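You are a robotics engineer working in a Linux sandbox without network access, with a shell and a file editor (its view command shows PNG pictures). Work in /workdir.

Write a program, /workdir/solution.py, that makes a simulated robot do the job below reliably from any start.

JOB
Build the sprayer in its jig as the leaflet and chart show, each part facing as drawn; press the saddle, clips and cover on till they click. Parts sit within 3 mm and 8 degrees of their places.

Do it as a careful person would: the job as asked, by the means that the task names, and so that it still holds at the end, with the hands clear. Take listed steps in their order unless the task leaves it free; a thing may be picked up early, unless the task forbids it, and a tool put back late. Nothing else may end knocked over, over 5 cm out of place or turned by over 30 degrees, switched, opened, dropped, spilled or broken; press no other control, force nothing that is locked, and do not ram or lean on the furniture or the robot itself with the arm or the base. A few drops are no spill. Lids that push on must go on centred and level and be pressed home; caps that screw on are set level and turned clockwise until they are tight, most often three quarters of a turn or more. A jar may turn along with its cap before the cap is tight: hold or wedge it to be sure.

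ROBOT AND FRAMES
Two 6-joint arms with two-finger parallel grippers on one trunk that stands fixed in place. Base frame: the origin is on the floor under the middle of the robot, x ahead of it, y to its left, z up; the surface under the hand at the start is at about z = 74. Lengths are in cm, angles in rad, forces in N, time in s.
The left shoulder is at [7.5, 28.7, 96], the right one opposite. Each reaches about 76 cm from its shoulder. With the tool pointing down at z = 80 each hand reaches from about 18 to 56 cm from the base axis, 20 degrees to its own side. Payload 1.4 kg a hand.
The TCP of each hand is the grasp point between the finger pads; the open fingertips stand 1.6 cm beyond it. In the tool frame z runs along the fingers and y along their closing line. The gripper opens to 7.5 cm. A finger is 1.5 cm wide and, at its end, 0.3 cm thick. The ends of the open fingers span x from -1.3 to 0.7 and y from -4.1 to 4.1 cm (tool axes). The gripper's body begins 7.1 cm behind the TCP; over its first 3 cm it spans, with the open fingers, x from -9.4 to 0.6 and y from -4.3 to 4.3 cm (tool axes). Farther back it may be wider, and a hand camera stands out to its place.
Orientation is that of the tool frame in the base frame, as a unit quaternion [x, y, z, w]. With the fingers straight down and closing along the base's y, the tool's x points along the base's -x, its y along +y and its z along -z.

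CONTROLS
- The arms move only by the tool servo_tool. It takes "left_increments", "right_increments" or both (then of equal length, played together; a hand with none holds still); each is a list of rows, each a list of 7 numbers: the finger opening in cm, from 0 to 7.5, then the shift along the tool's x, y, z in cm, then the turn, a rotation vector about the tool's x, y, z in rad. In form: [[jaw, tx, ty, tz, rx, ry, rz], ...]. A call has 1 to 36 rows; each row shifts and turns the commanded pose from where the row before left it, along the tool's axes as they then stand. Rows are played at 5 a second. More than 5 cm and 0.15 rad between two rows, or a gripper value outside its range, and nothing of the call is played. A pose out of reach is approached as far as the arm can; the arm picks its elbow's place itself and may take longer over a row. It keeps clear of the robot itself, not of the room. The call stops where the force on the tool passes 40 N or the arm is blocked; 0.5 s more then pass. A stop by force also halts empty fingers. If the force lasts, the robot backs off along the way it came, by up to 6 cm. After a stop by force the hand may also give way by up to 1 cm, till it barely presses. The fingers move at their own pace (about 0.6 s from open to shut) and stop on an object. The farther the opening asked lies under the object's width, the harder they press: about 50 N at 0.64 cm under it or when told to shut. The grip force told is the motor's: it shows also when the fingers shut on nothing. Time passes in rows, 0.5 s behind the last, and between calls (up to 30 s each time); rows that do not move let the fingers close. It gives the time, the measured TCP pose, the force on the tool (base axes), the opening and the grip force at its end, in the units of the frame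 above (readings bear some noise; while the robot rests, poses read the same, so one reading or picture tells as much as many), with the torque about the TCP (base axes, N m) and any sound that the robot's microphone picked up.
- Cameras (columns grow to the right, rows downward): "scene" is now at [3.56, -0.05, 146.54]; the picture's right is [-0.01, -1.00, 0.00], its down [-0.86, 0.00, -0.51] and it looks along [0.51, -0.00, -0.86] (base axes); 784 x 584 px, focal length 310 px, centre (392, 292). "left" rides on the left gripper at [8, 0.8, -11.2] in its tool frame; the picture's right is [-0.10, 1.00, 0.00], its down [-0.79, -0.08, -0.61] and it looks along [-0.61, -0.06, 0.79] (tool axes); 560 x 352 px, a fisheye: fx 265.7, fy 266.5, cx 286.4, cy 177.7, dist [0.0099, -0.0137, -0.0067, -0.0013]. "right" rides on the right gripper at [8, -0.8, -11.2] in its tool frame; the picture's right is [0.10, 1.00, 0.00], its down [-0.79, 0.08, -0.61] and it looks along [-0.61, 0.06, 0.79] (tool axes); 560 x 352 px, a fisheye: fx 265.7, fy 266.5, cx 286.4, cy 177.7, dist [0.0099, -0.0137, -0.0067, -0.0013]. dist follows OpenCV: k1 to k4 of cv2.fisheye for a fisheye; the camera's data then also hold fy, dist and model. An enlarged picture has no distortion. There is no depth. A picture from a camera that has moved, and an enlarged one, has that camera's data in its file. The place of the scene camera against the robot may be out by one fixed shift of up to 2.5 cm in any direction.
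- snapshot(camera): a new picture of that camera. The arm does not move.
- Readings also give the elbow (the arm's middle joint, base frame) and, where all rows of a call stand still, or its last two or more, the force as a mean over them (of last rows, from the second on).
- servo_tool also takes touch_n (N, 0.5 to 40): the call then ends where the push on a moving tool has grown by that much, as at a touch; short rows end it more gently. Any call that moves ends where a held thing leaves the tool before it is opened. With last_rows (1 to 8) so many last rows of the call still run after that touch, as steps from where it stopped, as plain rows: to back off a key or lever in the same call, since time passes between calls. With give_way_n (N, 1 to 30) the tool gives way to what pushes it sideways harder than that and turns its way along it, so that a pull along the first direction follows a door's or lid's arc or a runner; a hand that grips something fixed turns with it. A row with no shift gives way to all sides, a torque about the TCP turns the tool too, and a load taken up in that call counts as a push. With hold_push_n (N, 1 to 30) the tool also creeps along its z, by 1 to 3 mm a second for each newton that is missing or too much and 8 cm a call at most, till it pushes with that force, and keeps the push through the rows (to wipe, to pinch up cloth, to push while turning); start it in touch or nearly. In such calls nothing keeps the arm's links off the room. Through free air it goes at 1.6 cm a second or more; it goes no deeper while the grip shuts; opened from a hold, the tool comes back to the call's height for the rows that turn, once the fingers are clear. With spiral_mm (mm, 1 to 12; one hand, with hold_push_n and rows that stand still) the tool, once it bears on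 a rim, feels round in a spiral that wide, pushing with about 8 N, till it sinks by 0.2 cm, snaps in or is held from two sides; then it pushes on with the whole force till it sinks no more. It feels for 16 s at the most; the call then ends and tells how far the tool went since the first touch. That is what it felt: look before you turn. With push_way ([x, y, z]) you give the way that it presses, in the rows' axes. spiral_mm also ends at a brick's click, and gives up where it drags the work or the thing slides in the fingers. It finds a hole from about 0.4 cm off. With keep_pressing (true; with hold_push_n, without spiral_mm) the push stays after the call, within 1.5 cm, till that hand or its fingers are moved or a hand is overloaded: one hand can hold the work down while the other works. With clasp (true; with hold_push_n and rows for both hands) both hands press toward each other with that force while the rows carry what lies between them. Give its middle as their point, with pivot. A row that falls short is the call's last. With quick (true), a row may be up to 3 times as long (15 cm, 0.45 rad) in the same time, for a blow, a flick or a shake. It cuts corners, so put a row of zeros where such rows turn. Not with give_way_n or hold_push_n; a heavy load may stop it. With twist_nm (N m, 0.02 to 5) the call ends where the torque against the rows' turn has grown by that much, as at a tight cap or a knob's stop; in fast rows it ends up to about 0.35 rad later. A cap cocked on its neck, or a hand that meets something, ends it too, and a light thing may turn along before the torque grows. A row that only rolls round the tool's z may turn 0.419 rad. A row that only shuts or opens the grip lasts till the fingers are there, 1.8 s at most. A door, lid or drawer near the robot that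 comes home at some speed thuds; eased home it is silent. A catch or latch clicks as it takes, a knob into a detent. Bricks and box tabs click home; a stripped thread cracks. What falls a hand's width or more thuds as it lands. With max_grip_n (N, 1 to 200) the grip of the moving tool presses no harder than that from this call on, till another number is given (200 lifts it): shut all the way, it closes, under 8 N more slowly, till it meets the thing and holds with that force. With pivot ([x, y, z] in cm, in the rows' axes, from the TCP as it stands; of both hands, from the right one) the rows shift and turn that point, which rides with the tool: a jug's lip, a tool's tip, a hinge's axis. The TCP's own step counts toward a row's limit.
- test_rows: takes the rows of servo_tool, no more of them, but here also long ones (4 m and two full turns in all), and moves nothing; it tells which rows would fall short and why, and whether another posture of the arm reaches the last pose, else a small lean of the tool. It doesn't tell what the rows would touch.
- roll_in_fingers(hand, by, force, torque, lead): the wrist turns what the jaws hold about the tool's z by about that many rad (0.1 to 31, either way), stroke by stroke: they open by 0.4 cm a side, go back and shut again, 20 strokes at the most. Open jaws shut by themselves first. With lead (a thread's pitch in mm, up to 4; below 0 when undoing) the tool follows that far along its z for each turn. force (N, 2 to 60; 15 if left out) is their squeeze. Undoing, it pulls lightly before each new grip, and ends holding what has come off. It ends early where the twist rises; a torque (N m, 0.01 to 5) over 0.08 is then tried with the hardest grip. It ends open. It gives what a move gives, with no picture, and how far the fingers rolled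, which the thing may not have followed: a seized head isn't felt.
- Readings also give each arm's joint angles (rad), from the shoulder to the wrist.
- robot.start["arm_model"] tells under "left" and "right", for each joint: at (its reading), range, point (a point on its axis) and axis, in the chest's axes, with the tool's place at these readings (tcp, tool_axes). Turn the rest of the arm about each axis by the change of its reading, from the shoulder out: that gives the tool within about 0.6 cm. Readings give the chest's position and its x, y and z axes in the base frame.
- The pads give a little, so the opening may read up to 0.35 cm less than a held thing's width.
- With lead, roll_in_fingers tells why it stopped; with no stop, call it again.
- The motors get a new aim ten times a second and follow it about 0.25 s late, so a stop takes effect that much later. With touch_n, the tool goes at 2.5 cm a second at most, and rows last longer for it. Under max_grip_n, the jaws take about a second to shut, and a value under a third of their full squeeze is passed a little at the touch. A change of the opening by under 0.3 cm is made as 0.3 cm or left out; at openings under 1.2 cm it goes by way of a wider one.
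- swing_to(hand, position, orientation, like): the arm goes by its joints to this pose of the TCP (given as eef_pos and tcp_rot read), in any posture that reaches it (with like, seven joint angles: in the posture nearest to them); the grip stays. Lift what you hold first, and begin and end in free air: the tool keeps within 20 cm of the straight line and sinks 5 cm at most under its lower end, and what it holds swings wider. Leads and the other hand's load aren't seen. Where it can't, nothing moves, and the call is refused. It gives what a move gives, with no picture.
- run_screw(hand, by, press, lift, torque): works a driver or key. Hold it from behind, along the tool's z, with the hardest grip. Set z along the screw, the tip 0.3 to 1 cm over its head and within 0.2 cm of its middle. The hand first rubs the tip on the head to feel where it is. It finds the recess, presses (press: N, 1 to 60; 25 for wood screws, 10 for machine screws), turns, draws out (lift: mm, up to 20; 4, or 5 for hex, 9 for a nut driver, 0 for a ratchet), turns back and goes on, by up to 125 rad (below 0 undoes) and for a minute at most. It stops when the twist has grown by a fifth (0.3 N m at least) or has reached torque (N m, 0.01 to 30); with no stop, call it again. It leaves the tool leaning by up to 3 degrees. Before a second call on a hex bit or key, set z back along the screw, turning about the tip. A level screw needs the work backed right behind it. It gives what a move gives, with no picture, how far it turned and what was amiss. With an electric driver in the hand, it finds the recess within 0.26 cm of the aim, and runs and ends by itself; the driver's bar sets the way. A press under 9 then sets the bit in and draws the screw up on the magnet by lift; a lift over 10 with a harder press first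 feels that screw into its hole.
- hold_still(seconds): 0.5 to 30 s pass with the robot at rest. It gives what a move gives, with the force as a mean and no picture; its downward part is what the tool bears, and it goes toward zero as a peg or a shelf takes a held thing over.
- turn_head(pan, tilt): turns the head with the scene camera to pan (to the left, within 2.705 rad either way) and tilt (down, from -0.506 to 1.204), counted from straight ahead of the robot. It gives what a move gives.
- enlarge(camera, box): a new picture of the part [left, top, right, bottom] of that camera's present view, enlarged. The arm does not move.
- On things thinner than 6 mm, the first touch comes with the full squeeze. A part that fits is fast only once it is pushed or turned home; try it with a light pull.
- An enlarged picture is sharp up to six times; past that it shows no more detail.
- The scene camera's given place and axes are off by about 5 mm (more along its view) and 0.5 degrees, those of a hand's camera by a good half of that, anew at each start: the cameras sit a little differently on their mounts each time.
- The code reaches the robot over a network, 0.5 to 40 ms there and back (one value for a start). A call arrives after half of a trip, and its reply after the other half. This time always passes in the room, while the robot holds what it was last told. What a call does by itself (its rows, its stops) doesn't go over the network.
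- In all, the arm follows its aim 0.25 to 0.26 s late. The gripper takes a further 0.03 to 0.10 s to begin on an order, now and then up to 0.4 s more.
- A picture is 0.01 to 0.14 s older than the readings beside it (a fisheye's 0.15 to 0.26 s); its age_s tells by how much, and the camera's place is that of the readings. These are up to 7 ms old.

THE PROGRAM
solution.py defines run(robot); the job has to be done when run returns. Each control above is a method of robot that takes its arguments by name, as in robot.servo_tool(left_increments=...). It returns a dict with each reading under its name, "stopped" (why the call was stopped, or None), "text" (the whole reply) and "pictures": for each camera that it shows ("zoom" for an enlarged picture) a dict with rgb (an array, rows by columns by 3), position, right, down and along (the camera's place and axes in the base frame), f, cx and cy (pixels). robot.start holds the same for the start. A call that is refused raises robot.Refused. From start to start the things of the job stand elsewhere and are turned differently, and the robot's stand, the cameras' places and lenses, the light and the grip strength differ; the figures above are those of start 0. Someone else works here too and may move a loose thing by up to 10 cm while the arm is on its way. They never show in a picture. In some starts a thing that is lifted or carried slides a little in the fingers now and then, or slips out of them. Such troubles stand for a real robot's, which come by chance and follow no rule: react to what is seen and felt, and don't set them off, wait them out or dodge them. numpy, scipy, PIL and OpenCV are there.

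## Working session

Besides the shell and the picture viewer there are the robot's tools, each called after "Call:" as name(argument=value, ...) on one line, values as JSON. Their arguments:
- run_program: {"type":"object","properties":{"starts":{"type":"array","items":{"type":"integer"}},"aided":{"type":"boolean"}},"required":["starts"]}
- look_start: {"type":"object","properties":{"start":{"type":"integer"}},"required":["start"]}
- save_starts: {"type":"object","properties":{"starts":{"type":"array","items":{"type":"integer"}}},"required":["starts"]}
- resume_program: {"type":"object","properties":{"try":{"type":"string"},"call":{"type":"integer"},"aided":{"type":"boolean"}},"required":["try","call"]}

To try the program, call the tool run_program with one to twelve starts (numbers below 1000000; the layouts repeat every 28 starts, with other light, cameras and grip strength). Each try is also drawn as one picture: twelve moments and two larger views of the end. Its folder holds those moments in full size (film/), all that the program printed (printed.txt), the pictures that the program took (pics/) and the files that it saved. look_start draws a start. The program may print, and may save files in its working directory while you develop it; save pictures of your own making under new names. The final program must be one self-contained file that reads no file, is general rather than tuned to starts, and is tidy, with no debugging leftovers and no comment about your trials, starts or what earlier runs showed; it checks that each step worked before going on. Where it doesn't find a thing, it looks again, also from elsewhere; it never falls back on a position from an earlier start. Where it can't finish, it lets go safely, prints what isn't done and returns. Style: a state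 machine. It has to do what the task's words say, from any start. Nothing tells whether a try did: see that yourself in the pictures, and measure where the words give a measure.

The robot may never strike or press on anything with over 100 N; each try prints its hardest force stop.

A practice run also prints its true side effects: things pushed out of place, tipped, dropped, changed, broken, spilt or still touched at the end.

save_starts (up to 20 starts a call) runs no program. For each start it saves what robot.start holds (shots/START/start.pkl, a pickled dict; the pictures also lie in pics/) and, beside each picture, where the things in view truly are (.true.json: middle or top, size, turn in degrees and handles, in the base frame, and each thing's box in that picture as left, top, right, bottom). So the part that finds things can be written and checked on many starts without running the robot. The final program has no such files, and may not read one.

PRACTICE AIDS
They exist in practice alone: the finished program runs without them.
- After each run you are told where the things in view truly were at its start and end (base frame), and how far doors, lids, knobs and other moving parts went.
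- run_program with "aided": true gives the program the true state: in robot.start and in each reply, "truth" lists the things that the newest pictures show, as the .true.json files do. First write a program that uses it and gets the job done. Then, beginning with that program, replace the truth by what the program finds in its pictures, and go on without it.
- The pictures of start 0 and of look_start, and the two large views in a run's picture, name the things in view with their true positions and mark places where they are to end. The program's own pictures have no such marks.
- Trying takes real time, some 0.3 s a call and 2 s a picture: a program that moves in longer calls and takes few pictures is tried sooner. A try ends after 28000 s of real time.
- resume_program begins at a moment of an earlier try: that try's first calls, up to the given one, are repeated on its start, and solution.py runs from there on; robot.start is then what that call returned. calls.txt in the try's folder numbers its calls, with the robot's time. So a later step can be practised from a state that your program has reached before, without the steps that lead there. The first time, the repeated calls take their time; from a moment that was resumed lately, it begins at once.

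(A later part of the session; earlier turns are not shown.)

```bash
cd /workdir; sed -n 270,335p src/e_models.py; cat src/h_plan.py
```

```text
              'orange', [pad(0, 0.9, square(1.5, 0)), pad(1, 1.6, square(0.8, 0.3), square(0.3, 0.8), square(0.6, 0.6))],
              entry=0.45, round_axis=1, two_way=True)
JET = Kind([rod(0.8, 1, -0.8, 0.8, 'brass', bevel=0.09), prism(circle(0.7, sides=12), 1, -0.805, 0.805, 'any', sharp=False),
            Piece(ring(circle(0.5, sides=16), 1, -0.8), ring(circle(0.25, sides=16), 1, -1.1), 'black')],
           'brass', [pad(0, 0.8, square(0.75, 0)), Pad(1, (-1.1, 0.8), [square(0.2, 0.2)])], entry=0.36, round_axis=1)
LAMP = Kind([box((-1.7, 1.7), (-0.08, 0.08), (-1.6, 1.6), 'navy')]
            + [box(about(0.8 * math.cos(a), 0.18), (-0.28, -0.08), about(1.09 * math.sin(a), 0.18), 'cream', bevel=0.02)
               for a in np.arange(6) * np.pi / 3],
            'navy', [pad(1, 0.08, square(1.7, 1.6)), pad(0, 1.7, square(0, 1.6))], entry=1.5)
SWITCH = Kind([box((-0.31, 0.31), (-1.4, 1.4), (-1.02, 1.02), 'black', bevel=0.06),
               box((-0.21, 0.21), (-0.3, 0.3), (1.02, 1.28), 'red', bevel=0.05)],
              'black', [pad(0, 0.31, square(1.35, 1.0)), pad(1, 1.4, square(0.25, 1.0))], entry=0.71, two_way=True)
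CELL = Kind(banded(0.9, 0, (-3.25, 2.0, 3.13, 3.25), ('purple', 'red', 'purple'))
            + [prism(circle(0.78, sides=12), 0, -3.255, 3.255, 'any', sharp=False)],
            'purple', [pad(1, 0.9, square(3.1, 0)), pad(0, 3.25, square(0.8, 0.3), square(0.3, 0.8), square(0.6, 0.6))],
            entry=0.3, round_axis=0)
CHARGER = Kind([box((-0.08, 0.08), (-2, 2), (-1.3, 1.3), 'red'),
                box((-0.39, -0.08), (-0.45, 0.45), (0.02, 0.77), 'silver', bevel=0.03),
                box((-0.22, -0.08), (0.81, 1.2), (0.28, 0.74), 'black')],
               'red', [pad(0, 0.08, square(2.0, 1.3)), pad(1, 2.0, square(0, 1.3))], entry=1.25)
CONTROL = Kind([box((-3.5, 3.5), (-0.08, 0.08), (-1.3, 1.3), 'green'),
                box((0.61, 1.81), (0.08, 0.3), (-0.16, 0.86), 'black', bevel=0.02),
                box((-1.36, -0.67), (0.08, 0.34), (-0.12, 0.52), 'silver', bevel=0.03),
                box((-2.38, -1.88), (0.08, 0.355), (-0.15, 0.49), 'cream', bevel=0.02)],
               'green', [pad(1, 0.08, square(3.5, 1.3)), pad(0, 3.5, square(0, 1.3))], entry=1.25)
CLIP = Kind(arch(1, 1.35, 0.95, 0.85, 'teal'), 'teal', arch_pads(1, 1.35, 0.95, 0.85),
            entry=0.4, two_way=True, snaps=True, weight_at=(0, 0, 0.2))
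SADDLE = Kind(arch(0, 1.8, 1.45, 1.0, 'yellow'), 'yellow', arch_pads(0, 1.8, 1.45, 1.0),
              entry=0.41, two_way=True, snaps=True, weight_at=(0, 0, 0.3))
SHELL = Kind(shell_solid(), 'grey', handle_pads((-1.6, 0)), entry=2.1, weight_at=(3.0, 1.7, -1.0))
COVER = Kind(cover_solid(), 'white', handle_pads((0, 1.68)), entry=1.17, snaps=True, weight_at=(3.0, 1.7, 1.3),
             press_at=[(2.0, 1.0, 1.94), (BARREL, -6.0, 2.53), (BARREL, 6.0, 2.75), (-8.2, 4.0, 1.94)])

LEAFLET = [('lower shell', SHELL), ('water pump', PUMP), ('pump motor', MOTOR), ('inlet valve', VALVE),
           ('inline filter', FILTER), ('brass jet', JET), ('lamp board', LAMP), ('trigger switch', SWITCH),
           ('battery cell', CELL), ('charging board', CHARGER), ('control board', CONTROL),
           ('far cell clip', CLIP), ('near cell clip', CLIP), ('motor saddle', SADDLE), ('vented cover', COVER)]

TABLE = Solid([box((-100, 200), (-200, 200), (TABLE_Z - 4, TABLE_Z), 'table', sharp=False)])
JIG = jig_solid()
KITTING_BOARDS = {
    1: kitting_board([(0, (2.6, 8.05), 1.12, 1.45, 0.5), (0, (2.6, -8.5), 0.82, 1.1, 0.4),
                      (0, (-2.6, -3.0), 0.75, 0.56, 0.4)], [(1, (-2.6, 2.5), 1.45)]),
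    -1: kitting_board([(1, (0, 9.8), 0.82, 2.3, 0.4), (0, (2.6, -8.5), 0.38, 1.0, 0.8)],
                      [(1, (0, 4.6), 3.2), (0, (2.6, -1.5), 1.7)])}

# ---------------------------------------------------------------- shape of a hand, in the tool's frame

# Cross sections of a finger: z, back and front edge in x, inner and outer face from the jaw line.
FINGER = np.array([(1.58, -0.58, 0.56, 0.0, 0.23), (-1.2, -3.1, 0.58, 0.03, 0.68), (-3.6, -5.35, 0.6, 0.12, 1.62),
                   (-4.5, -6.5, 0.6, 0.15, 2.0), (-5.3, -9.4, 0.6, 0.2, 2.3), (-7.1, -9.4, 0.6, 0.2, 2.5)])


def finger_at(z, column):
    return np.interp(z, FINGER[::-1, 0], FINGER[::-1, column])


def hand_solid(gap):
    pieces = []
    for way in (-1, 1):
        rings = [[(x, way * (gap / 2 + y), z) for x, y in rectangle((back, front), (inner, outer))]
                 for z, back, front, inner, outer in FINGER]
        pieces += [Piece(a, b, 'hand', bevel=0.06, sharp=a[0][2] > -2) for a, b in zip(rings, rings[1:])]
    return Solid(pieces + [box((-9.4, 0.7), (-4.6, 4.6), (-10, -6.7), 'hand', sharp=False)])




# ---------------------------------------------------------------- ways to hold a part

Grips = namedtuple('Grips', 'T width cost')
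TIP = FINGER[0, 0]
FINGER_CORNERS = np.array([(x, share * outer, z, share) for z, back, front, _, outer in FINGER[:4]
                           for x in (back, front) for share in (0, 1)])


def patch_points(patches):
    grids = [np.meshgrid(*(np.linspace(lo, hi, 1 + round((hi - lo) / 0.14)) for lo, hi in patch)) for patch in patches]
    return np.vstack([np.stack(grid, -1).reshape(-1, 2) for grid in grids])


@functools.cache
def skin_points(solid):
    """Points along all edges of a solid."""
    step = 0.5 if solid.radius > 8 else 0.25
    counts = 2 + (np.linalg.norm(solid.edges[:, 1] - solid.edges[:, 0], axis=1) / step).astype(int)
    points = np.vstack([np.linspace(a, b, n) for (a, b), n in zip(solid.edges, counts)])
    return points[np.unique(np.rint(1.5 * points / step), axis=0, return_index=True)[1]]


def under_finger(x, z, grow):
    """Whether points lie within a finger's outline, grown by so much."""
    return (z < TIP + grow) & (x < finger_at(z, 2) + grow) & (x > finger_at(z, 1) - 1.3 * grow)


def finger_places(kind, face, own, weight, width):
    """Good places (x, z, cost) of the TCP on a face; all points are given along the tool's axes."""
    step = 0.8 if kind.large else 0.35
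    sideways = np.arange(math.floor(face[:, 0].min() / step), face[:, 0].max() / step + 1.5) * step
    depths = np.arange(face[:, 2].min() + 0.26, min(face[:, 2].max() + 0.8, face[:, 2].min() + 5.5), 0.2) - TIP
    x0, z0 = (a.reshape(-1, 1) for a in np.meshgrid(sideways, depths))
    x, z = face[:, 0] - x0, face[:, 2] - z0
    touch, sure = under_finger(x, z, 0) & (z > -1), under_finger(x, z, -0.22) & (z > -1)
    count = np.maximum(touch.sum(1), 1)
    middle = touch @ face[:, ::2] / count[:, None]
    size = np.sqrt(np.maximum(touch @ (face[:, ::2] ** 2).sum(1) / count - (middle ** 2).sum(1), 1e-4))
    lever = np.linalg.norm(middle - weight[::2], axis=1)
    cost = (0.35 / size + 1.2 * (1 - sure.sum(1) / count) ** 2 + 0.25 * np.abs(middle[:, 1] - z0[:, 0] - 1.0)
            + (0.12 * (lever + abs(weight[1])) if kind.large else 0.5 * lever))
    rows = np.flatnonzero((sure.sum(1) > 1) & (size > 0.17))
    aside = np.abs(own[:, 1]) - width / 2
    near = (aside > 0.03) & (aside < 3.2)
    x, z = own[near, 0] - x0[rows], own[near, 2] - z0[rows]
    rows = rows[~(under_finger(x, z, 0.12) & (aside[near] < finger_at(z, 4) + 0.55)).any(1)]
    rows = rows[np.argsort(cost[rows])]
    rows = rows[cost[rows] < cost[rows].min(initial=9) + 1.6]
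    return [(x0[k, 0], z0[k, 0], cost[k]) for depth in depths for k in rows[z0[rows, 0] == depth][:4]]


@functools.cache
def grips_of(kind):
    """Tool poses in the part's frame that hold it, their widths, and a cost that is low for firm ones."""
    found = []
    for pad, flip, pitch in itertools.product(kind.pads, (1, -1), np.arange(48) * np.pi / 24):
        u, v = np.delete(np.eye(3), pad.axis, 0)
        y, z = flip * np.eye(3)[pad.axis], math.cos(pitch) * u + math.sin(pitch) * v
        if kind.large and z[2] > -0.6:
            continue
        rot, width = np.c_[np.cross(y, z), y, z], pad.span[1] - pad.span[0]
        centre = np.eye(3)[pad.axis] * sum(pad.span) / 2
        points = patch_points(pad.patches) @ [u, v] + centre, skin_points(kind.body), kind.weight_at
        by_edges = kind.thin and width > 1
        for x, depth, cost in finger_places(kind, *((p - centre) @ rot for p in points), width):
            found.append((pose(rot, centre + rot @ (x, 0, depth)), width, cost + 2.5 * by_edges))
    return Grips(*map(np.array, zip(*found)))


def finger_cloud(width, spare, points=FINGER_POINTS):
    """Points over the room that both fingers need to open from a width by so much a side."""
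    y = width / 2 + points[:, 1] + spare * points[:, 3]
    return np.vstack([np.c_[points[:, 0], way * y, points[:, 2]] for way in (-1, 1)])


def crowding(relief, points, levels):
    """For each set of points: infinite where the first margin isn't kept, else a cost for the others."""
    cost = np.where(relief.sunk(points, levels[0][0]) > -levels[0][1], np.inf, 0)
    rows = np.flatnonzero(cost == 0)
    for margin, weight in levels[1:]:
        cost[rows] += weight * np.clip(relief.sunk(points[rows], margin) / margin + 1, 0, 1)
    return cost


def in_chunks(rows):
    return np.array_split(rows, 1 + len(rows) // 1000)


def posture_cost(side, tools, relief):
    """How awkward tool poses are for an arm: its reach, its joints' ends, its camera's view, room for its body."""
    q, slack = inverse(side, tools)
    margin = np.minimum(q - JOINT_LO, JOINT_HI - (0, 0, 0, 0.12, 0, 0) - q).min(-1)
    camera_height = tools[:, 2, :3] @ camera_mount(side)[:3, 3]
    cost = (np.where((slack > 0.7) & (margin > 0.09), 0, np.inf) + 0.25 * np.maximum(0, 3.0 - slack) ** 2
            + 12 * np.maximum(0, 0.35 - margin) ** 2 + 1.5 * (1 + tools[:, 2, 2]) + 3 * tools[:, 2, 1] ** 2
            + 0.2 * np.maximum(0, 6.5 - camera_height) + 0.06 * np.maximum(0, -side * tools[:, 1, 3] - 8))
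    for rows in in_chunks(np.flatnonzero(np.isfinite(cost))):
        cost[rows] += crowding(relief, apply(tools[rows], BODY_POINTS[side]), [(0.5, 0.4), (1.5, 1.2)])
    return cost


def finger_cost(tools, widths, spare, relief, points=FINGER_POINTS):
    """How crowded the fingers are in these tool poses."""
    cost = np.zeros(len(tools))
    for width in np.unique(widths):
        rows = np.flatnonzero(widths == width)
        cost[rows] = crowding(relief, apply(tools[rows], finger_cloud(width, spare, FINGER_CORNERS[:8])), [(0, 0.05)])
        for chunk in in_chunks(rows[cost[rows] == 0]):
            cloud = apply(tools[chunk], finger_cloud(width, spare, points))
            cost[chunk] = crowding(relief, cloud, [(0, 0.05), (0.2, 2.0), (0.5, 0.6)])
    return cost


# ---------------------------------------------------------------- planning a part's way to its seat

Move = namedtuple('Move', 'side grip width source target stop cost')
ARMS = (1, -1)
PICK_SPARE, RELEASE_SPARE = 0.4, 0.22
REGRIP_COST, GOOD_ENOUGH = 3.0, 7.0
LEAN = 10 * DEG


def least(values, groups, count):
    """The least of the values in each numbered group, along the last axis."""
    out = np.full(values.shape[:-1] + (count,), np.inf)
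    for row, source in zip(out.reshape(-1, count), values.reshape(len(out.reshape(-1, count)), -1)):
        np.minimum.at(row, groups, source)
    return out


class Place:
    """Poses of a part that would all do, each at an extra cost, and the wanted grips that come from above."""

    def __init__(self, kind, poses, extras=0.0, wanted=True):
        grips, ups = grips_of(kind), poses[:, 2, :3].T
        fit = (grips.T[:, :3, 2] @ ups < -0.55) & (np.abs(grips.T[:, :3, 1] @ ups) < 0.72)
        self.grip, self.variant = np.nonzero(fit & np.reshape(wanted, (-1, 1)))
        self.poses, self.count = poses, len(grips.T)
        self.tools, self.widths = poses[self.variant] @ grips.T[self.grip], grips.width[self.grip]
        self.entries = np.tile(np.broadcast_to(extras, len(poses))[self.variant], (2, 1))

    def rate(self, relief, spare):
        """The cost of holding the part here, by arm and grip."""
        self.entries += [posture_cost(side, self.tools, relief) for side in ARMS]
        rows = np.flatnonzero(np.isfinite(self.entries).any(0))
        self.entries[:, rows] += finger_cost(self.tools[rows], self.widths[rows], spare, relief)
        return least(self.entries, self.grip, self.count)

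    def pose_for(self, arm, grip):
        rows = np.flatnonzero(self.grip == grip)
        return self.poses[self.variant[rows[self.entries[arm, rows].argmin()]]]


class Stand(Place):
    """A way to lie on a level surface, to be tried quickly at many stations; like grips are tried as one."""

    def __init__(self, kind, poses, extras, spare):
        super().__init__(kind, poses, extras)
        self.extras = extras
        room = finger_cost(shifted(self.tools, TABLE_Z * EZ), self.widths, spare, Relief(), FINGER_CORNERS)
        rows = np.flatnonzero(np.isfinite(room))
        self.grip, self.own = self.grip[rows], self.entries[0, rows] + room[rows]
        looks = np.rint(np.c_[self.tools[rows, :3, 1] * 9, self.tools[rows, :3, 2] * 12, self.tools[rows, :2, 3] / 3])
        _, first, self.group = np.unique(looks, axis=0, return_index=True, return_inverse=True)
        self.tools, self.group = self.tools[rows[first]], self.group.ravel()
        self.variant = self.widths = self.entries = None

    def postures(self, arm, groups, stations, relief):
        tools = (stations[:, None] @ self.tools[groups]).reshape(-1, 4, 4)
        return posture_cost(ARMS[arm], tools, relief).reshape(len(stations), len(groups))

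    def by_station(self, grip_costs, stations, relief):
        """The least cost at each station, given what each arm and grip costs elsewhere."""
        best = np.full(len(stations), np.inf)
        for arm, costs in enumerate(least(self.own + grip_costs[:, self.grip], self.group, len(self.tools))):
            groups = np.flatnonzero(np.isfinite(costs))
            groups = groups[np.argsort(costs[groups])[:200]]
            best = np.minimum(best, (self.postures(arm, groups, stations, relief) + costs[groups]).min(1, initial=np.inf))
        return best

    def by_grip(self, station_costs, stations, relief):
        """The least cost of each arm and grip, given what each station costs afterwards."""
        rows = np.argsort(station_costs)[:80]
        groups = np.arange(len(self.tools))
        costs = np.array([(self.postures(arm, groups, stations[rows], relief) + station_costs[rows, None]).min(0, initial=np.inf)
                          for arm in (0, 1)])
        return least(self.own + costs[:, self.group], self.grip, self.count)


@functools.lru_cache(2)
def stands_of(kind):
    """For each steady way to lie: how the part may be put down so, and how taken up."""
    stands = []
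    for lie in kind.lies:
        rest = kind.lying(lie)
        corners, weight = apply(rest, kind.solid.corners), apply(rest, kind.weight_at)
        foot = cv2.convexHull(corners[corners[:, 2] < 0.03, :2].astype(np.float32))
        footing = cv2.pointPolygonTest(foot, tuple(weight[:2].tolist()), True) / weight[2]
        rolls = kind.round_axis is not None and abs(lie[2, kind.round_axis]) < 0.5
        if footing > 0.25 or rolls or kind.large:
            leans = [np.eye(3)] + [spin(axis, way * 0.2) for axis in (0, 1) for way in (-1, 1)
                                   if footing > 0.5 and kind.round_axis is None and not kind.large]
            put = np.concatenate([kind.lying(lean @ lie) @ kind.twins for lean in leans])
            extras = np.repeat([0.0] + [1.2] * (len(leans) - 1), len(kind.twins)) + 1.0 * (footing < 0.4 and not rolls)
            stands.append((Stand(kind, put, extras, PICK_SPARE), Stand(kind, rest @ kind.twins, 0.0, PICK_SPARE)))
    return [(put, take) for put, take in stands if len(put.tools) and len(take.tools)]


def stations_for(kind, bench, relief, parking):
    """Frames on free level spots, turned every way; for parking, away from the jig."""
    step = 4.0 if kind.large else 1.0
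    spots = np.stack(np.meshgrid(np.arange(24, 62, step), np.arange(-50, 50, step), TABLE_Z), -1).reshape(-1, 3)
    turns = pose(rz(np.arange(24) * np.pi / 12))
    if kind.large:
        stations = (pose(at=spots)[:, None] @ turns).reshape(-1, 4, 4)
        feet = apply(stations, skin_points(kind.solid)[::12])
        free = (relief.under(feet, 1.5).max(1) < TABLE_Z + 0.1) & (bench.on_table(feet).min(1) > 1)
        return stations[free][::1 + free.sum() // 400]
    radius = round(kind.reach + 1.2, 1)
    spots[:, 2] = relief.under(spots, radius)
    free = (spots[:, 2] - relief.under(spots, -radius) < 0.1) & (spots[:, 2] < TABLE_Z + 1.1)
    free &= bench.on_table(spots) > radius + 1.5
    if parking:
        free &= (np.abs(apply(inv(bench.jig), spots)[:, :2]) > (11.3 + radius, 13.1 + radius)).any(1)
    spots = spots[free]
    merit = (sum(2.0 * (relief.under(spots, radius + more) < spots[:, 2] + 1.1) for more in (1.5, 3.0))
             - 0.12 * np.abs(spots[:, 0] - 38) - 0.04 * np.abs(spots[:, 1]))
    chosen = []
    for spot in spots[np.argsort(-merit)]:
        if len(chosen) < 10 and all(norm(spot - other) > 8 for other in chosen):
            chosen.append(spot)
    return (pose(at=np.reshape(chosen, (-1, 1, 3))) @ turns).reshape(-1, 4, 4)


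def seat_place(part, bench):
    """Where the hand may let go of a part: in its seat, or a little above it."""
    kind, seat = part.kind, bench.seat(part)
    rises = [kind.entry] if kind.snaps and not kind.large else [0.0] if kind.large else [0.0, 0.15, 0.3]
    rises += [0.45, 0.6] * (kind is JET)
    poses = np.concatenate([shifted(seat, rise * EZ) @ kind.twins for rise in rises])
    return Place(kind, poses, np.repeat(5 * (np.array(rises) - rises[0]), len(kind.twins)))


def leaning_poses(kind, jig):
    """Poses in which a board leans with one end on a block of the jig, facing either way."""
    poses, height = [], kind.body.hi[2]
    for (_, face, way, span), facing in itertools.product(BLOCKS[:2], (0, np.pi)):
        gap = 0.1 + (min(BLOCK_HEIGHT, 2 * height) - height) * LEAN
        rot = rx(way * LEAN) @ rz(facing + np.pi / 2 * (kind is CHARGER))
        poses.append(jig @ pose(rot, (span[0] + 0.8 - kind.body.hi.max(), face + way * (BLOCK_THICKNESS + gap), height)))
    return poses


def plan_move(part, bench, penalties, before=()):
    """The next move of a part toward its seat, by way of free spots if need be; None if there is none.

    penalties adds to the cost of each arm and grip. With before, these parts are to be built in first,
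    and the part only gets out of their way.
    """
    kind, grips = part.kind, grips_of(part.kind)
    now = bench.relief([part])
    later = bench.relief([part, *before], before) if before else now
    source = Place(kind, part.T @ kind.twins)
    start = source.rate(now, PICK_SPARE) + grips.cost + penalties
    if not np.isfinite(start).any():
        return None

    def cheapest(place, costs, stop):
        arm, grip = np.unravel_index((start + costs).argmin(), start.shape)
        total = start[arm, grip] + costs[arm, grip]
        if np.isfinite(total):
            return [Move(ARMS[arm], grips.T[grip], grips.width[grip], source.pose_for(arm, grip),
                         place.pose_for(arm, grip), stop, total)]
        return []

    seat = seat_place(part, bench)
    onward = direct = seat.rate(later, RELEASE_SPARE) + 3.0 * (kind.thin & (grips.width > 1))
    moves = [] if before else cheapest(seat, onward, 'seat')
    if moves and moves[0].cost < GOOD_ENOUGH:
        return moves[0]
    for T in leaning_poses(kind, bench.jig) if kind.thin and not before else ():
        block = Place(kind, T[None])
        holding = block.rate(now, PICK_SPARE)
        costs = holding + (holding + grips.cost + direct).min() + REGRIP_COST
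        moves += cheapest(block, costs, 'block')
        onward = np.minimum(onward, costs)
    both = bench.relief([part], before) if before else now
    stations = stations_for(kind, bench, both, bool(before))
    for _ in range(3 if len(stations) else 0):
        onward = onward + grips.cost + REGRIP_COST
        ahead = [(put, take, take.by_station(onward, stations, later)) for put, take in stands_of(kind)]
        ahead = [entry for entry in ahead if np.isfinite(entry[2]).any()]
        trials = []
        for put, take, rest in ahead:
            rows = np.flatnonzero(np.isfinite(rest))
            totals = put.by_station(start, stations[rows], now) + rest[rows]
            trials += [(total, stations[k], put, take) for total, k in zip(totals, rows) if np.isfinite(total)]
        tried = []
        for total, station, put, take in sorted(trials, key=lambda trial: trial[0]):
            if len(tried) > 11 or total > min([move.cost for move in moves], default=np.inf) - 0.3:
                break
            if sum(norm(station[:3, 3] - other[:3, 3]) < 1 for other in tried) < 3:
                tried.append(station)
                leaving = Place(kind, station @ take.poses, wanted=np.isfinite(onward).any(0))
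                arriving = Place(kind, station @ put.poses, put.extras, np.isfinite(start).any(0))
                rest = (leaving.rate(later, PICK_SPARE) + onward).min()
                moves += cheapest(arriving, arriving.rate(now, PICK_SPARE) + rest, 'table')
        if moves or not ahead:
            break
        onward = np.min([put.by_grip(rest, stations, later) for put, _, rest in ahead], 0)
    return min(moves, key=lambda move: move.cost, default=None)


# ---------------------------------------------------------------- postures for looking and pressing

def tool_turns(side, point):
    """Many ways to turn a hand that works at a point, with its fingers more or less down."""
    heading = math.atan2(*(point - shoulder(side))[1::-1])
    tilt, roll, yaw = (a.ravel() * DEG for a in np.meshgrid(np.arange(-30, 61, 5), (-20, 0, 20), np.arange(-105, 106, 15)))
    return rz(heading) @ ry(-tilt) @ rx(roll) @ rz(yaw) @ DOWN


def plan_view(point, relief, distance, sides, earlier=()):
    """An arm and a pose from which its camera looks freely down at a point, unlike the earlier lines of sight."""
    options = []
    for side in sides:
        rots, mount = tool_turns(side, point), camera_mount(side)
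        rays = rots @ mount[:3, :3] @ unit((0, -0.2, 1))
        eyes = point - distance * rays
        tools = pose(rots, eyes - rots @ mount[:3, 3])
        line = point - rays[:, None] * np.arange(1.5, 9, 0.3)[:, None]
        cost = posture_cost(side, tools, relief) + 5 * rays[:, 2] + 4 * np.clip(relief.sunk(line, 0.3) + 0.5, 0, 1.5)
        cost += crowding(relief, apply(tools, finger_cloud(4, 0, FINGER_CORNERS)), [(1.2, 1.5)])
        cost += sum(3 * np.clip(1 - np.linalg.norm(rays - ray, axis=1) / 0.8, 0, 1) for ray in earlier)
        options.append((cost.min(), side, tools[cost.argmin()]))
    cost, side, tool = min(options, key=lambda option: option[0])
    return (side, tool) if np.isfinite(cost) else None


def plan_press(point, relief):
    """An arm and a pose in which its shut fingertips stand on a point and pressing twists its wrist least."""
    options, tips = [], finger_cloud(0, 0, FINGER_CORNERS[:4])
    for side in ARMS:
        rots = tool_turns(side, point)
        corners = tips @ np.swapaxes(rots, 1, 2)
        bearing = np.exp(-(corners[..., 2:] - corners[..., 2:].min(1, keepdims=True)) / 0.08)
        offsets = (corners * bearing).sum(1) / bearing.sum(1)
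        offsets[:, 2] = corners[..., 2].min(1)
        tools = pose(rots, point - offsets)
        _, joints, axes = chain(side, inverse(side, tools)[0])
        levers = np.linalg.norm(np.cross(axes, point - joints)[:, 3:, 2], axis=1)
        cost = posture_cost(side, tools, relief) + 0.25 * levers + finger_cost(shifted(tools, 0.3 * EZ), 0 * levers, 0, relief)
        options.append((cost.min(), side, tools[cost.argmin()]))
    cost, side, tool = min(options, key=lambda option: option[0])
    return (side, tool) if np.isfinite(cost) else None
```

```bash
cd /workdir; cat src/f_finder.py src/g_bench.py
```

```text
# ---------------------------------------------------------------- height maps

class Relief:
    """The height of some things over a grid in the base frame."""
    CELL = 0.1
    LOW, HIGH = np.array([10.0, -80.0]), np.array([95.0, 80.0])

    def __init__(self, things=()):
        self.height = np.full(np.round((self.HIGH - self.LOW) / self.CELL).astype(int), TABLE_Z, np.float32)
        self.grown = {}
        for solid, T in things:
            for piece in solid.pieces:
                self.add(piece, T)

    def add(self, piece, T):
        corners = apply(T, piece.corners)
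        low, high = self.cells(corners.min(0)), self.cells(corners.max(0)) + 1
        x, y = ((np.arange(low[i], high[i]) * self.CELL + self.LOW[i]).astype(np.float32) for i in (0, 1))
        normals = piece.normals @ T[:3, :3].T
        top, bottom = corners[:, 2].max(), -1e3
        for (a, b, c), d in zip(normals.tolist(), (piece.offsets + normals @ T[:3, 3] + 0.02).tolist()):
            level = (d - a * x[:, None] - b * y) / (c if abs(c) > 1e-3 else math.copysign(1e-3, c))
            top, bottom = (top, np.maximum(bottom, level)) if math.copysign(1, c) < 0 else (np.minimum(top, level), bottom)
        patch = self.height[low[0]:high[0], low[1]:high[1]]
        np.maximum(patch, np.where(top >= bottom, top, 0), out=patch)

    def cells(self, points):
        index = np.rint((points[..., :2] - self.LOW) / self.CELL).astype(int)
        return np.clip(index, 0, np.array(self.height.shape) - 1)

    def under(self, points, margin=0.0):
        """The greatest height within a margin of each point; the least, for a margin below zero."""
        if margin and margin not in self.grown:
            side = 2 * round(abs(margin) / self.CELL) + 1
            shape = cv2.getStructuringElement(cv2.MORPH_ELLIPSE if side < 16 else cv2.MORPH_RECT, (side, side))
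            self.grown[margin] = (cv2.dilate if margin > 0 else cv2.erode)(self.height, shape)
        index = self.cells(points)
        return self.grown.get(margin, self.height)[index[..., 0], index[..., 1]]

    def sunk(self, points, margin=0.0):
        """How deep the deepest of each set of points lies under the surface."""
        return (self.under(points, margin) - points[..., 2]).max(-1)


# ---------------------------------------------------------------- finding the large things

class Plan:
    """A view redrawn as a map of the table's top."""
    CELL = 0.4

    def __init__(self, view, level=TABLE_Z + 0.8):
        self.x, self.y = (np.arange(Relief.LOW[i], Relief.HIGH[i], self.CELL) for i in (0, 1))
        self.view, self.level = view, level
        points = np.stack([*np.meshgrid(self.x, self.y, indexing='ij'), np.full((len(self.x), len(self.y)), level)], -1)
        small = view.whole(5.5)
        pixels = small.project(points)
        self.seen = small.shows(pixels, 0)
        self.colours = small.colours(pixels)
        u, v = chroma(self.colours)
        self.table = self.seen & (likeness(self.colours, PAINT['table']) > 0.3) & (v > 0.12)
        self.plain = (self.seen & (np.hypot(u, v) < 0.22) & (self.colours.mean(2) > 0.16)).astype(np.float32)

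    def cells(self, points):
        return (points[..., :2] - Relief.LOW) / self.CELL

    def cover(self, mask, solid, T, value=1):
        """Paints what a thing hides of the map."""
        for piece in solid.pieces:
            flat = self.cells(self.view.on_level(self.view.project(apply(T, piece.corners)), self.level))
            cv2.fillConvexPoly(mask, cv2.convexHull(np.rint(flat[:, ::-1] * 8).astype(np.int32)), value, shift=3)
        return mask

    def guesses(self, solid, z, yaws, taken, count):
        """The poses, best first, in which a solid's outline fits a plain patch that is not yet taken."""
        half = math.ceil(np.linalg.norm(solid.corners[:, :2], axis=1).max() / self.CELL) + 5
        evidence = np.where(taken, 0, np.where(self.table, -1, self.plain)).astype(np.float32)
        body = np.where(taken, -1, evidence).astype(np.float32)
        upright = np.zeros((2 * half + 1, 2 * half + 1), np.float32)
        for piece in solid.pieces:
            flat = np.rint((piece.corners[:, 1::-1] / self.CELL + half) * 8).astype(np.int32)
            cv2.fillConvexPoly(upright, cv2.convexHull(flat), 1, shift=3)
        found = []
        for yaw in yaws:
            inside = cv2.warpAffine(upright, cv2.getRotationMatrix2D((half, half), yaw / DEG, 1), upright.shape)
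            border = cv2.dilate(inside, np.ones((7, 7))) - inside
            score = (cv2.filter2D(body, -1, inside / inside.sum()) - cv2.filter2D(evidence, -1, border / border.sum()))
            for _ in range(2):
                i, j = np.unravel_index(score.argmax(), score.shape)
                found.append((score[i, j], pose(rz(yaw), (self.x[i], self.y[j], z))))
                score[max(0, i - 20):i + 20, max(0, j - 20):j + 20] = -9
        chosen = []
        for score, T in sorted(found, key=lambda f: -f[0]):
            if score > 0.6 and all(norm(T[:3, 3] - S[:3, 3]) > 4 or T[:3, 0] @ S[:3, 0] < 0.95 for S in chosen):
                chosen.append(T)
        return chosen[:count]

    def find(self, solid, z, yaws, taken, others, info):
        """Fits, best first, of a large thing that lies on the table."""
        fits = []
        for T in self.guesses(solid, z, yaws, taken, 4):
            view = self.view.around(apply(T, solid.middle), solid.radius + 3)
            view.others = others
            rough = fit_pose(solid, T, [view], info, reach=0.8, search=2.5, most=350)
            fits.append(fit_pose(solid, rough.T, [view], info, reach=0.3, mean=T, most=500))
        return sorted(fits, key=lambda fit: -fit.score)


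# ---------------------------------------------------------------- finding the small parts

def spots(view, paint, where):
    """The places, clearest first, at which a view of about 10 pixels a cm shows a patch of this paint."""
    mask = (likeness(view.smooth(0.8), paint) > 0.55).astype(np.float32)
    share = cv2.GaussianBlur(mask, (0, 0), 4.5) + 0.2 * cv2.GaussianBlur(mask, (0, 0), 12)
    rows, columns = np.nonzero((share > 0.2) & (share == cv2.dilate(share, np.ones((15, 15)))))
    order = np.argsort(-share[rows, columns])
    points = view.on_level(np.c_[columns, rows][order], TABLE_Z + 1.3)
    return points[where(points)]


class Patch:
    """A small picture of a place, and how much better than the background each paint explains it."""

    def __init__(self, kind, view, point, span=2.0):
        self.kind, self.solid = kind, kind.solid
        self.view = view = view.around(point, span * kind.reach + 0.3, 88)
        self.rays = view.rays(view.pixels())
        _, behind, _ = cast(view.others, view.T[:3, 3], self.rays.reshape(-1, 3))
        behind, colours = behind.reshape(88, 88), view.smooth(0.4)
        explained = np.zeros((88, 88), np.float32)
        for paint in np.unique(behind):
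            explained[behind == paint] = likeness(colours[behind == paint], paint)
        self.likes = {paint: likeness(colours, paint).astype(np.float32)
                      for paint in set(self.solid.paints) - {PAINT['any']}}
        self.gains = {paint: np.log((0.08 + like) / (0.08 + 0.8 * explained)) for paint, like in self.likes.items()}
        self.spare = self.likes[kind.paint] * (1 - explained)

    def paints(self, T, rays):
        return cast([(self.solid, T)], self.view.T[:3, 3], rays.reshape(-1, 3))[1].reshape(rays.shape[:2])

    def slide(self, T):
        """The evidence for a pose when it is shifted to where it fits best, and the shifted pose."""
        middle = self.view.on_level(np.full(2, 43.5), T[2, 3])
        paints = self.paints(pose(T[:3, :3], middle), self.rays[22:66, 22:66])
        score = sum(cv2.matchTemplate(gain, (paints == paint).astype(np.float32), cv2.TM_CCORR)
                    for paint, gain in self.gains.items())
        row, column = np.unravel_index(score.argmax(), score.shape)
        return score[row, column], pose(T[:3, :3], self.view.on_level(np.array([column, row]) + 21.5, T[2, 3]))

    def judge(self, T):
        """The evidence for a pose, and from 0 to 1 how well the colours fit with none left over round it."""
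        paints = self.paints(T, self.rays)
        masks = {paint: paints == paint for paint in self.likes if (paints == paint).any()}
        if not masks:
            return 0.0, 0.0
        inside = (paints > 0).astype(np.uint8)
        border = cv2.dilate(inside, np.ones((13, 13))) > cv2.dilate(inside, np.ones((3, 3)))
        share = np.average([self.likes[paint][mask].mean() for paint, mask in masks.items()],
                           weights=[mask.sum() ** 0.7 for mask in masks.values()])
        return (sum(self.gains[paint][mask].sum() for paint, mask in masks.items()),
                share * max(0.0, 1 - 1.5 * self.spare[border].mean()))

    def likely_poses(self, ground, count):
        """The best few poses that differ clearly, each leaned as far as that helps."""
        floor = ground.under(self.view.on_level(np.full(2, 43.5), TABLE_Z + 1.5))
        trials = [self.slide(shifted(T, floor * EZ)) for T in self.kind.ways_to_lie()]
        trials.sort(key=lambda trial: -trial[0] * (1 + 0.04 * (trial[1][2, 2] > 0.7)))
        chosen = []
        for score, T in trials:
            if len(chosen) < count and score > max(30, 0.65 * trials[0][0]):
                if all(self.kind.apart(T, other)[1] > 0.7 for _, other in chosen):
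                    chosen.append((score, T))
        for score, T in chosen:
            yield T
            leaned = T
            for angle in (0.35, 0.2, 0.2):
                turned = [self.slide(pose(turn(way * angle * axis) @ leaned[:3, :3], T[:3, 3]))
                          for axis in np.eye(3) for way in (-1, 1)]
                score, leaned = max(turned + [(score, leaned)], key=lambda trial: trial[0])
            if self.kind.levelled(leaned)[1] > 0.1:
                yield leaned


def settled(solid, T, eye, ground):
    """The pose moved along the line of sight till the solid rests on the ground."""
    ray = unit(T[:3, 3] - eye)
    for _ in range(3):
        T = shifted(T, ray * ground.sunk(apply(T, solid.corners), -0.4) / ray[2])
    return T


Sighting = namedtuple('Sighting', 'quality T')


def resting_fit(kind, T, view, ground, height_error, search=0.0):
    """The part's pose near T, lying flat unless it clearly leans, and how well its edges fit."""
    solid, eye = kind.solid, view.T[:3, 3]
    T = settled(solid, T, eye, ground)
    free = fit_pose(solid, T, [view], spread((0.6, 0.6, 0.2 + height_error), 0.2), 0.35, search=search, most=300)
    T, lean = kind.levelled(free.T)
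    if lean > 0.3:
        return free
    flat = fit_pose(solid, settled(solid, T, eye, ground), [view],
                    spread((0.4, 0.4, height_error), (0.006, 0.006, 0.2)), 0.2, most=300)
    return flat if flat.score > free.score - 0.07 or lean < 0.06 else free


def sight(kind, view, point, ground, height_error, expected=None):
    """The best explanation of what lies at a point as a part of this kind; in doubt it lies upright."""
    close = view.around(point, 2 * kind.reach + 1)
    fits = [] if expected is None else [resting_fit(kind, expected, close, ground, height_error, 0.8)]
    fits += [resting_fit(kind, T, close, ground, height_error) for T in Patch(kind, view, point).likely_poses(ground, 3)]
    if not fits:
        return Sighting(0.0, None)
    best = max(fits, key=lambda fit: fit.score)
    fits += [best._replace(T=best.T @ pose(spin(axis, np.pi))) for axis in range(3 * kind.thin)]
    patch = Patch(kind, view, best.T[:3, 3], 1.3)
    rated = []
    for fit in fits:
        evidence, agreement = patch.judge(fit.T)
        bias = (1 + 0.04 * (fit.T[2, 2] > 0.7)) * (1 - 0.03 * (kind.levelled(fit.T)[1] > 0.1))
        bias *= 1 + 0.08 * (expected is not None and kind.apart(fit.T, expected)[1] < 0.3)
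        rated.append((max(evidence, 0) * (0.6 + 0.4 * fit.score) * bias, Sighting(fit.score * agreement, fit.T)))
    return max(rated, key=lambda entry: entry[0])[1]


def find_parts(kinds, view, ground, where):
    """The best sighting for each of these kinds, no two in one place; None where there is none."""
    sightings, small = [], view.whole(10.5)
    for kind in dict.fromkeys(kinds):
        points = spots(small, kind.paint, where)[:40]
        ranked = sorted(((Patch(kind, view, point).spare[32:56, 32:56].mean(), point) for point in points),
                        key=lambda entry: -entry[0])
        tried = []
        for spare, point in ranked:
            if spare > 0.02 and len(tried) < 7 and all(norm(point - p) > 0.6 * kind.solid.radius for p in tried):
                tried.append(point)
                sightings.append((kind, sight(kind, view, point, ground, 0.05)))
    found, taken = [None] * len(kinds), []
    for kind, (quality, T) in sorted(sightings, key=lambda s: -s[1].quality):
        free = [i for i, other in enumerate(kinds) if other is kind and found[i] is None]
        if free and quality > 0.15 and not any(overlap(kind.solid, T, *other) for other in taken):
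            found[free[0]] = Sighting(quality, T)
            taken.append((kind.solid, T))
    return found


def overlap(a, A, b, B):
    """Whether two small solids would be in one place."""
    def inside(solid, T, other, S):
        points = apply(inv(S) @ T, np.vstack([solid.middles, (solid.corners + solid.middle) / 2]))
        return (((points > other.lo - 0.1) & (points < other.hi + 0.1)).all(1)).mean() > 0.25
    return inside(a, A, b, B) or inside(b, B, a, A)


# ---------------------------------------------------------------- what is believed of the bench

ROBOT_FRONT, ROBOT_PLATE_Z = 19.5, 91.0


class Part:
    """One part of the sprayer: where it is, if that is known, and whether it is built in."""

    def __init__(self, name, kind):
        self.name, self.kind, self.solid = name, kind, kind.solid
        self.T, self.built, self.clicked = None, False, False

    def middle(self):
        return apply(self.T, self.solid.middle)


class Bench:
    """The jig, the kitting boards, the parts, and what stands behind them."""

    def __init__(self):
        self.parts = [Part(name, kind) for name, kind in LEAFLET]
        self.shell = self.parts[0]
        self.jig, self.boards = None, {}
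        self.scene_camera = None
        self.top, self.walls = None, Relief().height
        self.walls[:round((ROBOT_FRONT - Relief.LOW[0]) / Relief.CELL)] = ROBOT_PLATE_Z

    def seat(self, part):
        """The pose that a part has when it is built in."""
        shell = self.shell.T if self.shell.built else self.jig @ pose(at=SHELL_IN_JIG)
        return shell @ pose(at=SEATS.get(part.name, (0, 0, 0)))

    def things(self, but=()):
        return ([(JIG, self.jig)] * (self.jig is not None) + [(KITTING_BOARDS[side], T) for side, T in self.boards.items()]
                + [(p.solid, p.T) for p in self.parts if p.T is not None and p not in but])

    def backdrop(self, but=()):
        return [(TABLE, pose())] + self.things(but)

    def relief(self, but=(), built=()):
        """The height of everything, with some parts left out and some as if they were built in."""
        relief = Relief(self.things(but) + [(p.solid, self.seat(p)) for p in built])
        np.maximum(relief.height, self.walls, out=relief.height)
        return relief

    def ground(self):
        """What a small part can come to lie on."""
        plates = [(Solid(KITTING_BOARDS[side].pieces[:1]), T) for side, T in self.boards.items()]
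        return Relief([(JIG, self.jig)] + plates + [(p.solid, p.T) for p in self.parts
                                                    if p.T is not None and (p.kind.large or p.built)])

    def on_table(self, points):
        """How far inside the table's free top each point lies."""
        index = np.rint((points[..., :2] - Relief.LOW) / Plan.CELL).astype(int)
        index = np.clip(index, 0, np.array(self.top.shape) - 1)
        return self.top[index[..., 0], index[..., 1]]

    def find_jig(self, view):
        """Finds the jig in the scene camera's view and takes it as the measure of level and height."""
        plan = Plan(view)
        fits = plan.find(JIG, TABLE_Z + PLATE, np.arange(-30, 31, 5) * DEG, np.zeros(plan.table.shape, bool),
                         [(TABLE, pose())], spread((2, 2, 1.5), (0.01, 0.01, 0.06)))
        if not fits or fits[0].score < 0.4:
            return False
        seen = fits[0].T
        jig = moved(seen, np.r_[0, 0, 0, rotvec(aligning(seen[:3, 2], EZ))], view.T[:3, 3])
        self.jig = shifted(jig, EZ * (TABLE_Z + PLATE - jig[2, 3]))
        self.scene_camera = inv(seen) @ view.T
        return True

    def find_large(self, view):
        """Finds the loose large things and the free part of the table's top."""
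        plan = Plan(view)
        self.boards = {}
        loose = [p for p in self.parts if p.kind.large and not p.built]
        for part in loose:
            part.T = None
        taken = plan.cover(np.zeros(plan.table.shape, np.uint8), JIG, self.jig)
        for which in loose[::-1] + list(KITTING_BOARDS):
            solid = which.solid if which in loose else KITTING_BOARDS[which]
            fits = plan.find(solid, TABLE_Z - solid.lo[2], np.arange(0, 360, 6) * DEG, taken,
                             self.backdrop(), spread((1.5, 1.5, 0.3), (0.03, 0.03, 0.06)))
            if fits and fits[0].score > 0.55:
                T = settled(solid, fits[0].T, view.T[:3, 3], Relief())
                plan.cover(taken, solid, T)
                if which in loose:
                    which.T = T
                else:
                    self.boards[which] = fit_pose(solid, pose(aligning(T[:3, 2], EZ) @ T[:3, :3], (*T[:2, 3], TABLE_Z + 0.8)),
                                                  [view.around(T[:3, 3], 16)], spread((1, 1, 0.01), (1e-3, 1e-3, 0.03))).T
        if self.top is None:
            self.outline(plan.table | (taken > 0), plan)

    def outline(self, free, plan):
        """Takes the free top from a map of it; what borders on it at the back is kept clear of."""
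        free = cv2.morphologyEx(free.astype(np.uint8), cv2.MORPH_CLOSE, np.ones((5, 5)))
        free = cv2.morphologyEx(free, cv2.MORPH_OPEN, np.ones((7, 7)))
        edge = max(cv2.findContours(free, cv2.RETR_EXTERNAL, cv2.CHAIN_APPROX_SIMPLE)[0], key=cv2.contourArea)
        free = cv2.drawContours(np.zeros_like(free), [edge], -1, 1, cv2.FILLED)
        free = cv2.morphologyEx(free, cv2.MORPH_CLOSE, np.ones((17, 17)))
        self.top = cv2.distanceTransform(free, cv2.DIST_L2, 3) * plan.CELL
        behind = cv2.distanceTransform(1 - free, cv2.DIST_L2, 3) * plan.CELL * (plan.x[:, None] > 55)
        walls = (TABLE_Z + np.minimum(4 * behind, 30)).astype(np.float32)
        self.walls = np.maximum(self.walls, cv2.resize(walls, self.walls.shape[::-1]))

    def find_small(self, view, parts):
        """Looks for these small parts in a view; those that it doesn't show are left unknown."""
        for part in parts:
            part.T = None
        view.others = self.backdrop()
        kinds = [part.kind for part in parts]
        for part, seen in zip(parts, find_parts(kinds, view, self.ground(), lambda p: self.on_table(p) > 0)):
            part.T = seen and seen.T

    def survey(self, view):
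        view.T = self.jig @ self.scene_camera
        small = [p for p in self.parts if not p.kind.large and not p.built]
        for part in small:
            part.T = None
        self.find_large(view)
        self.find_small(view, small)
```

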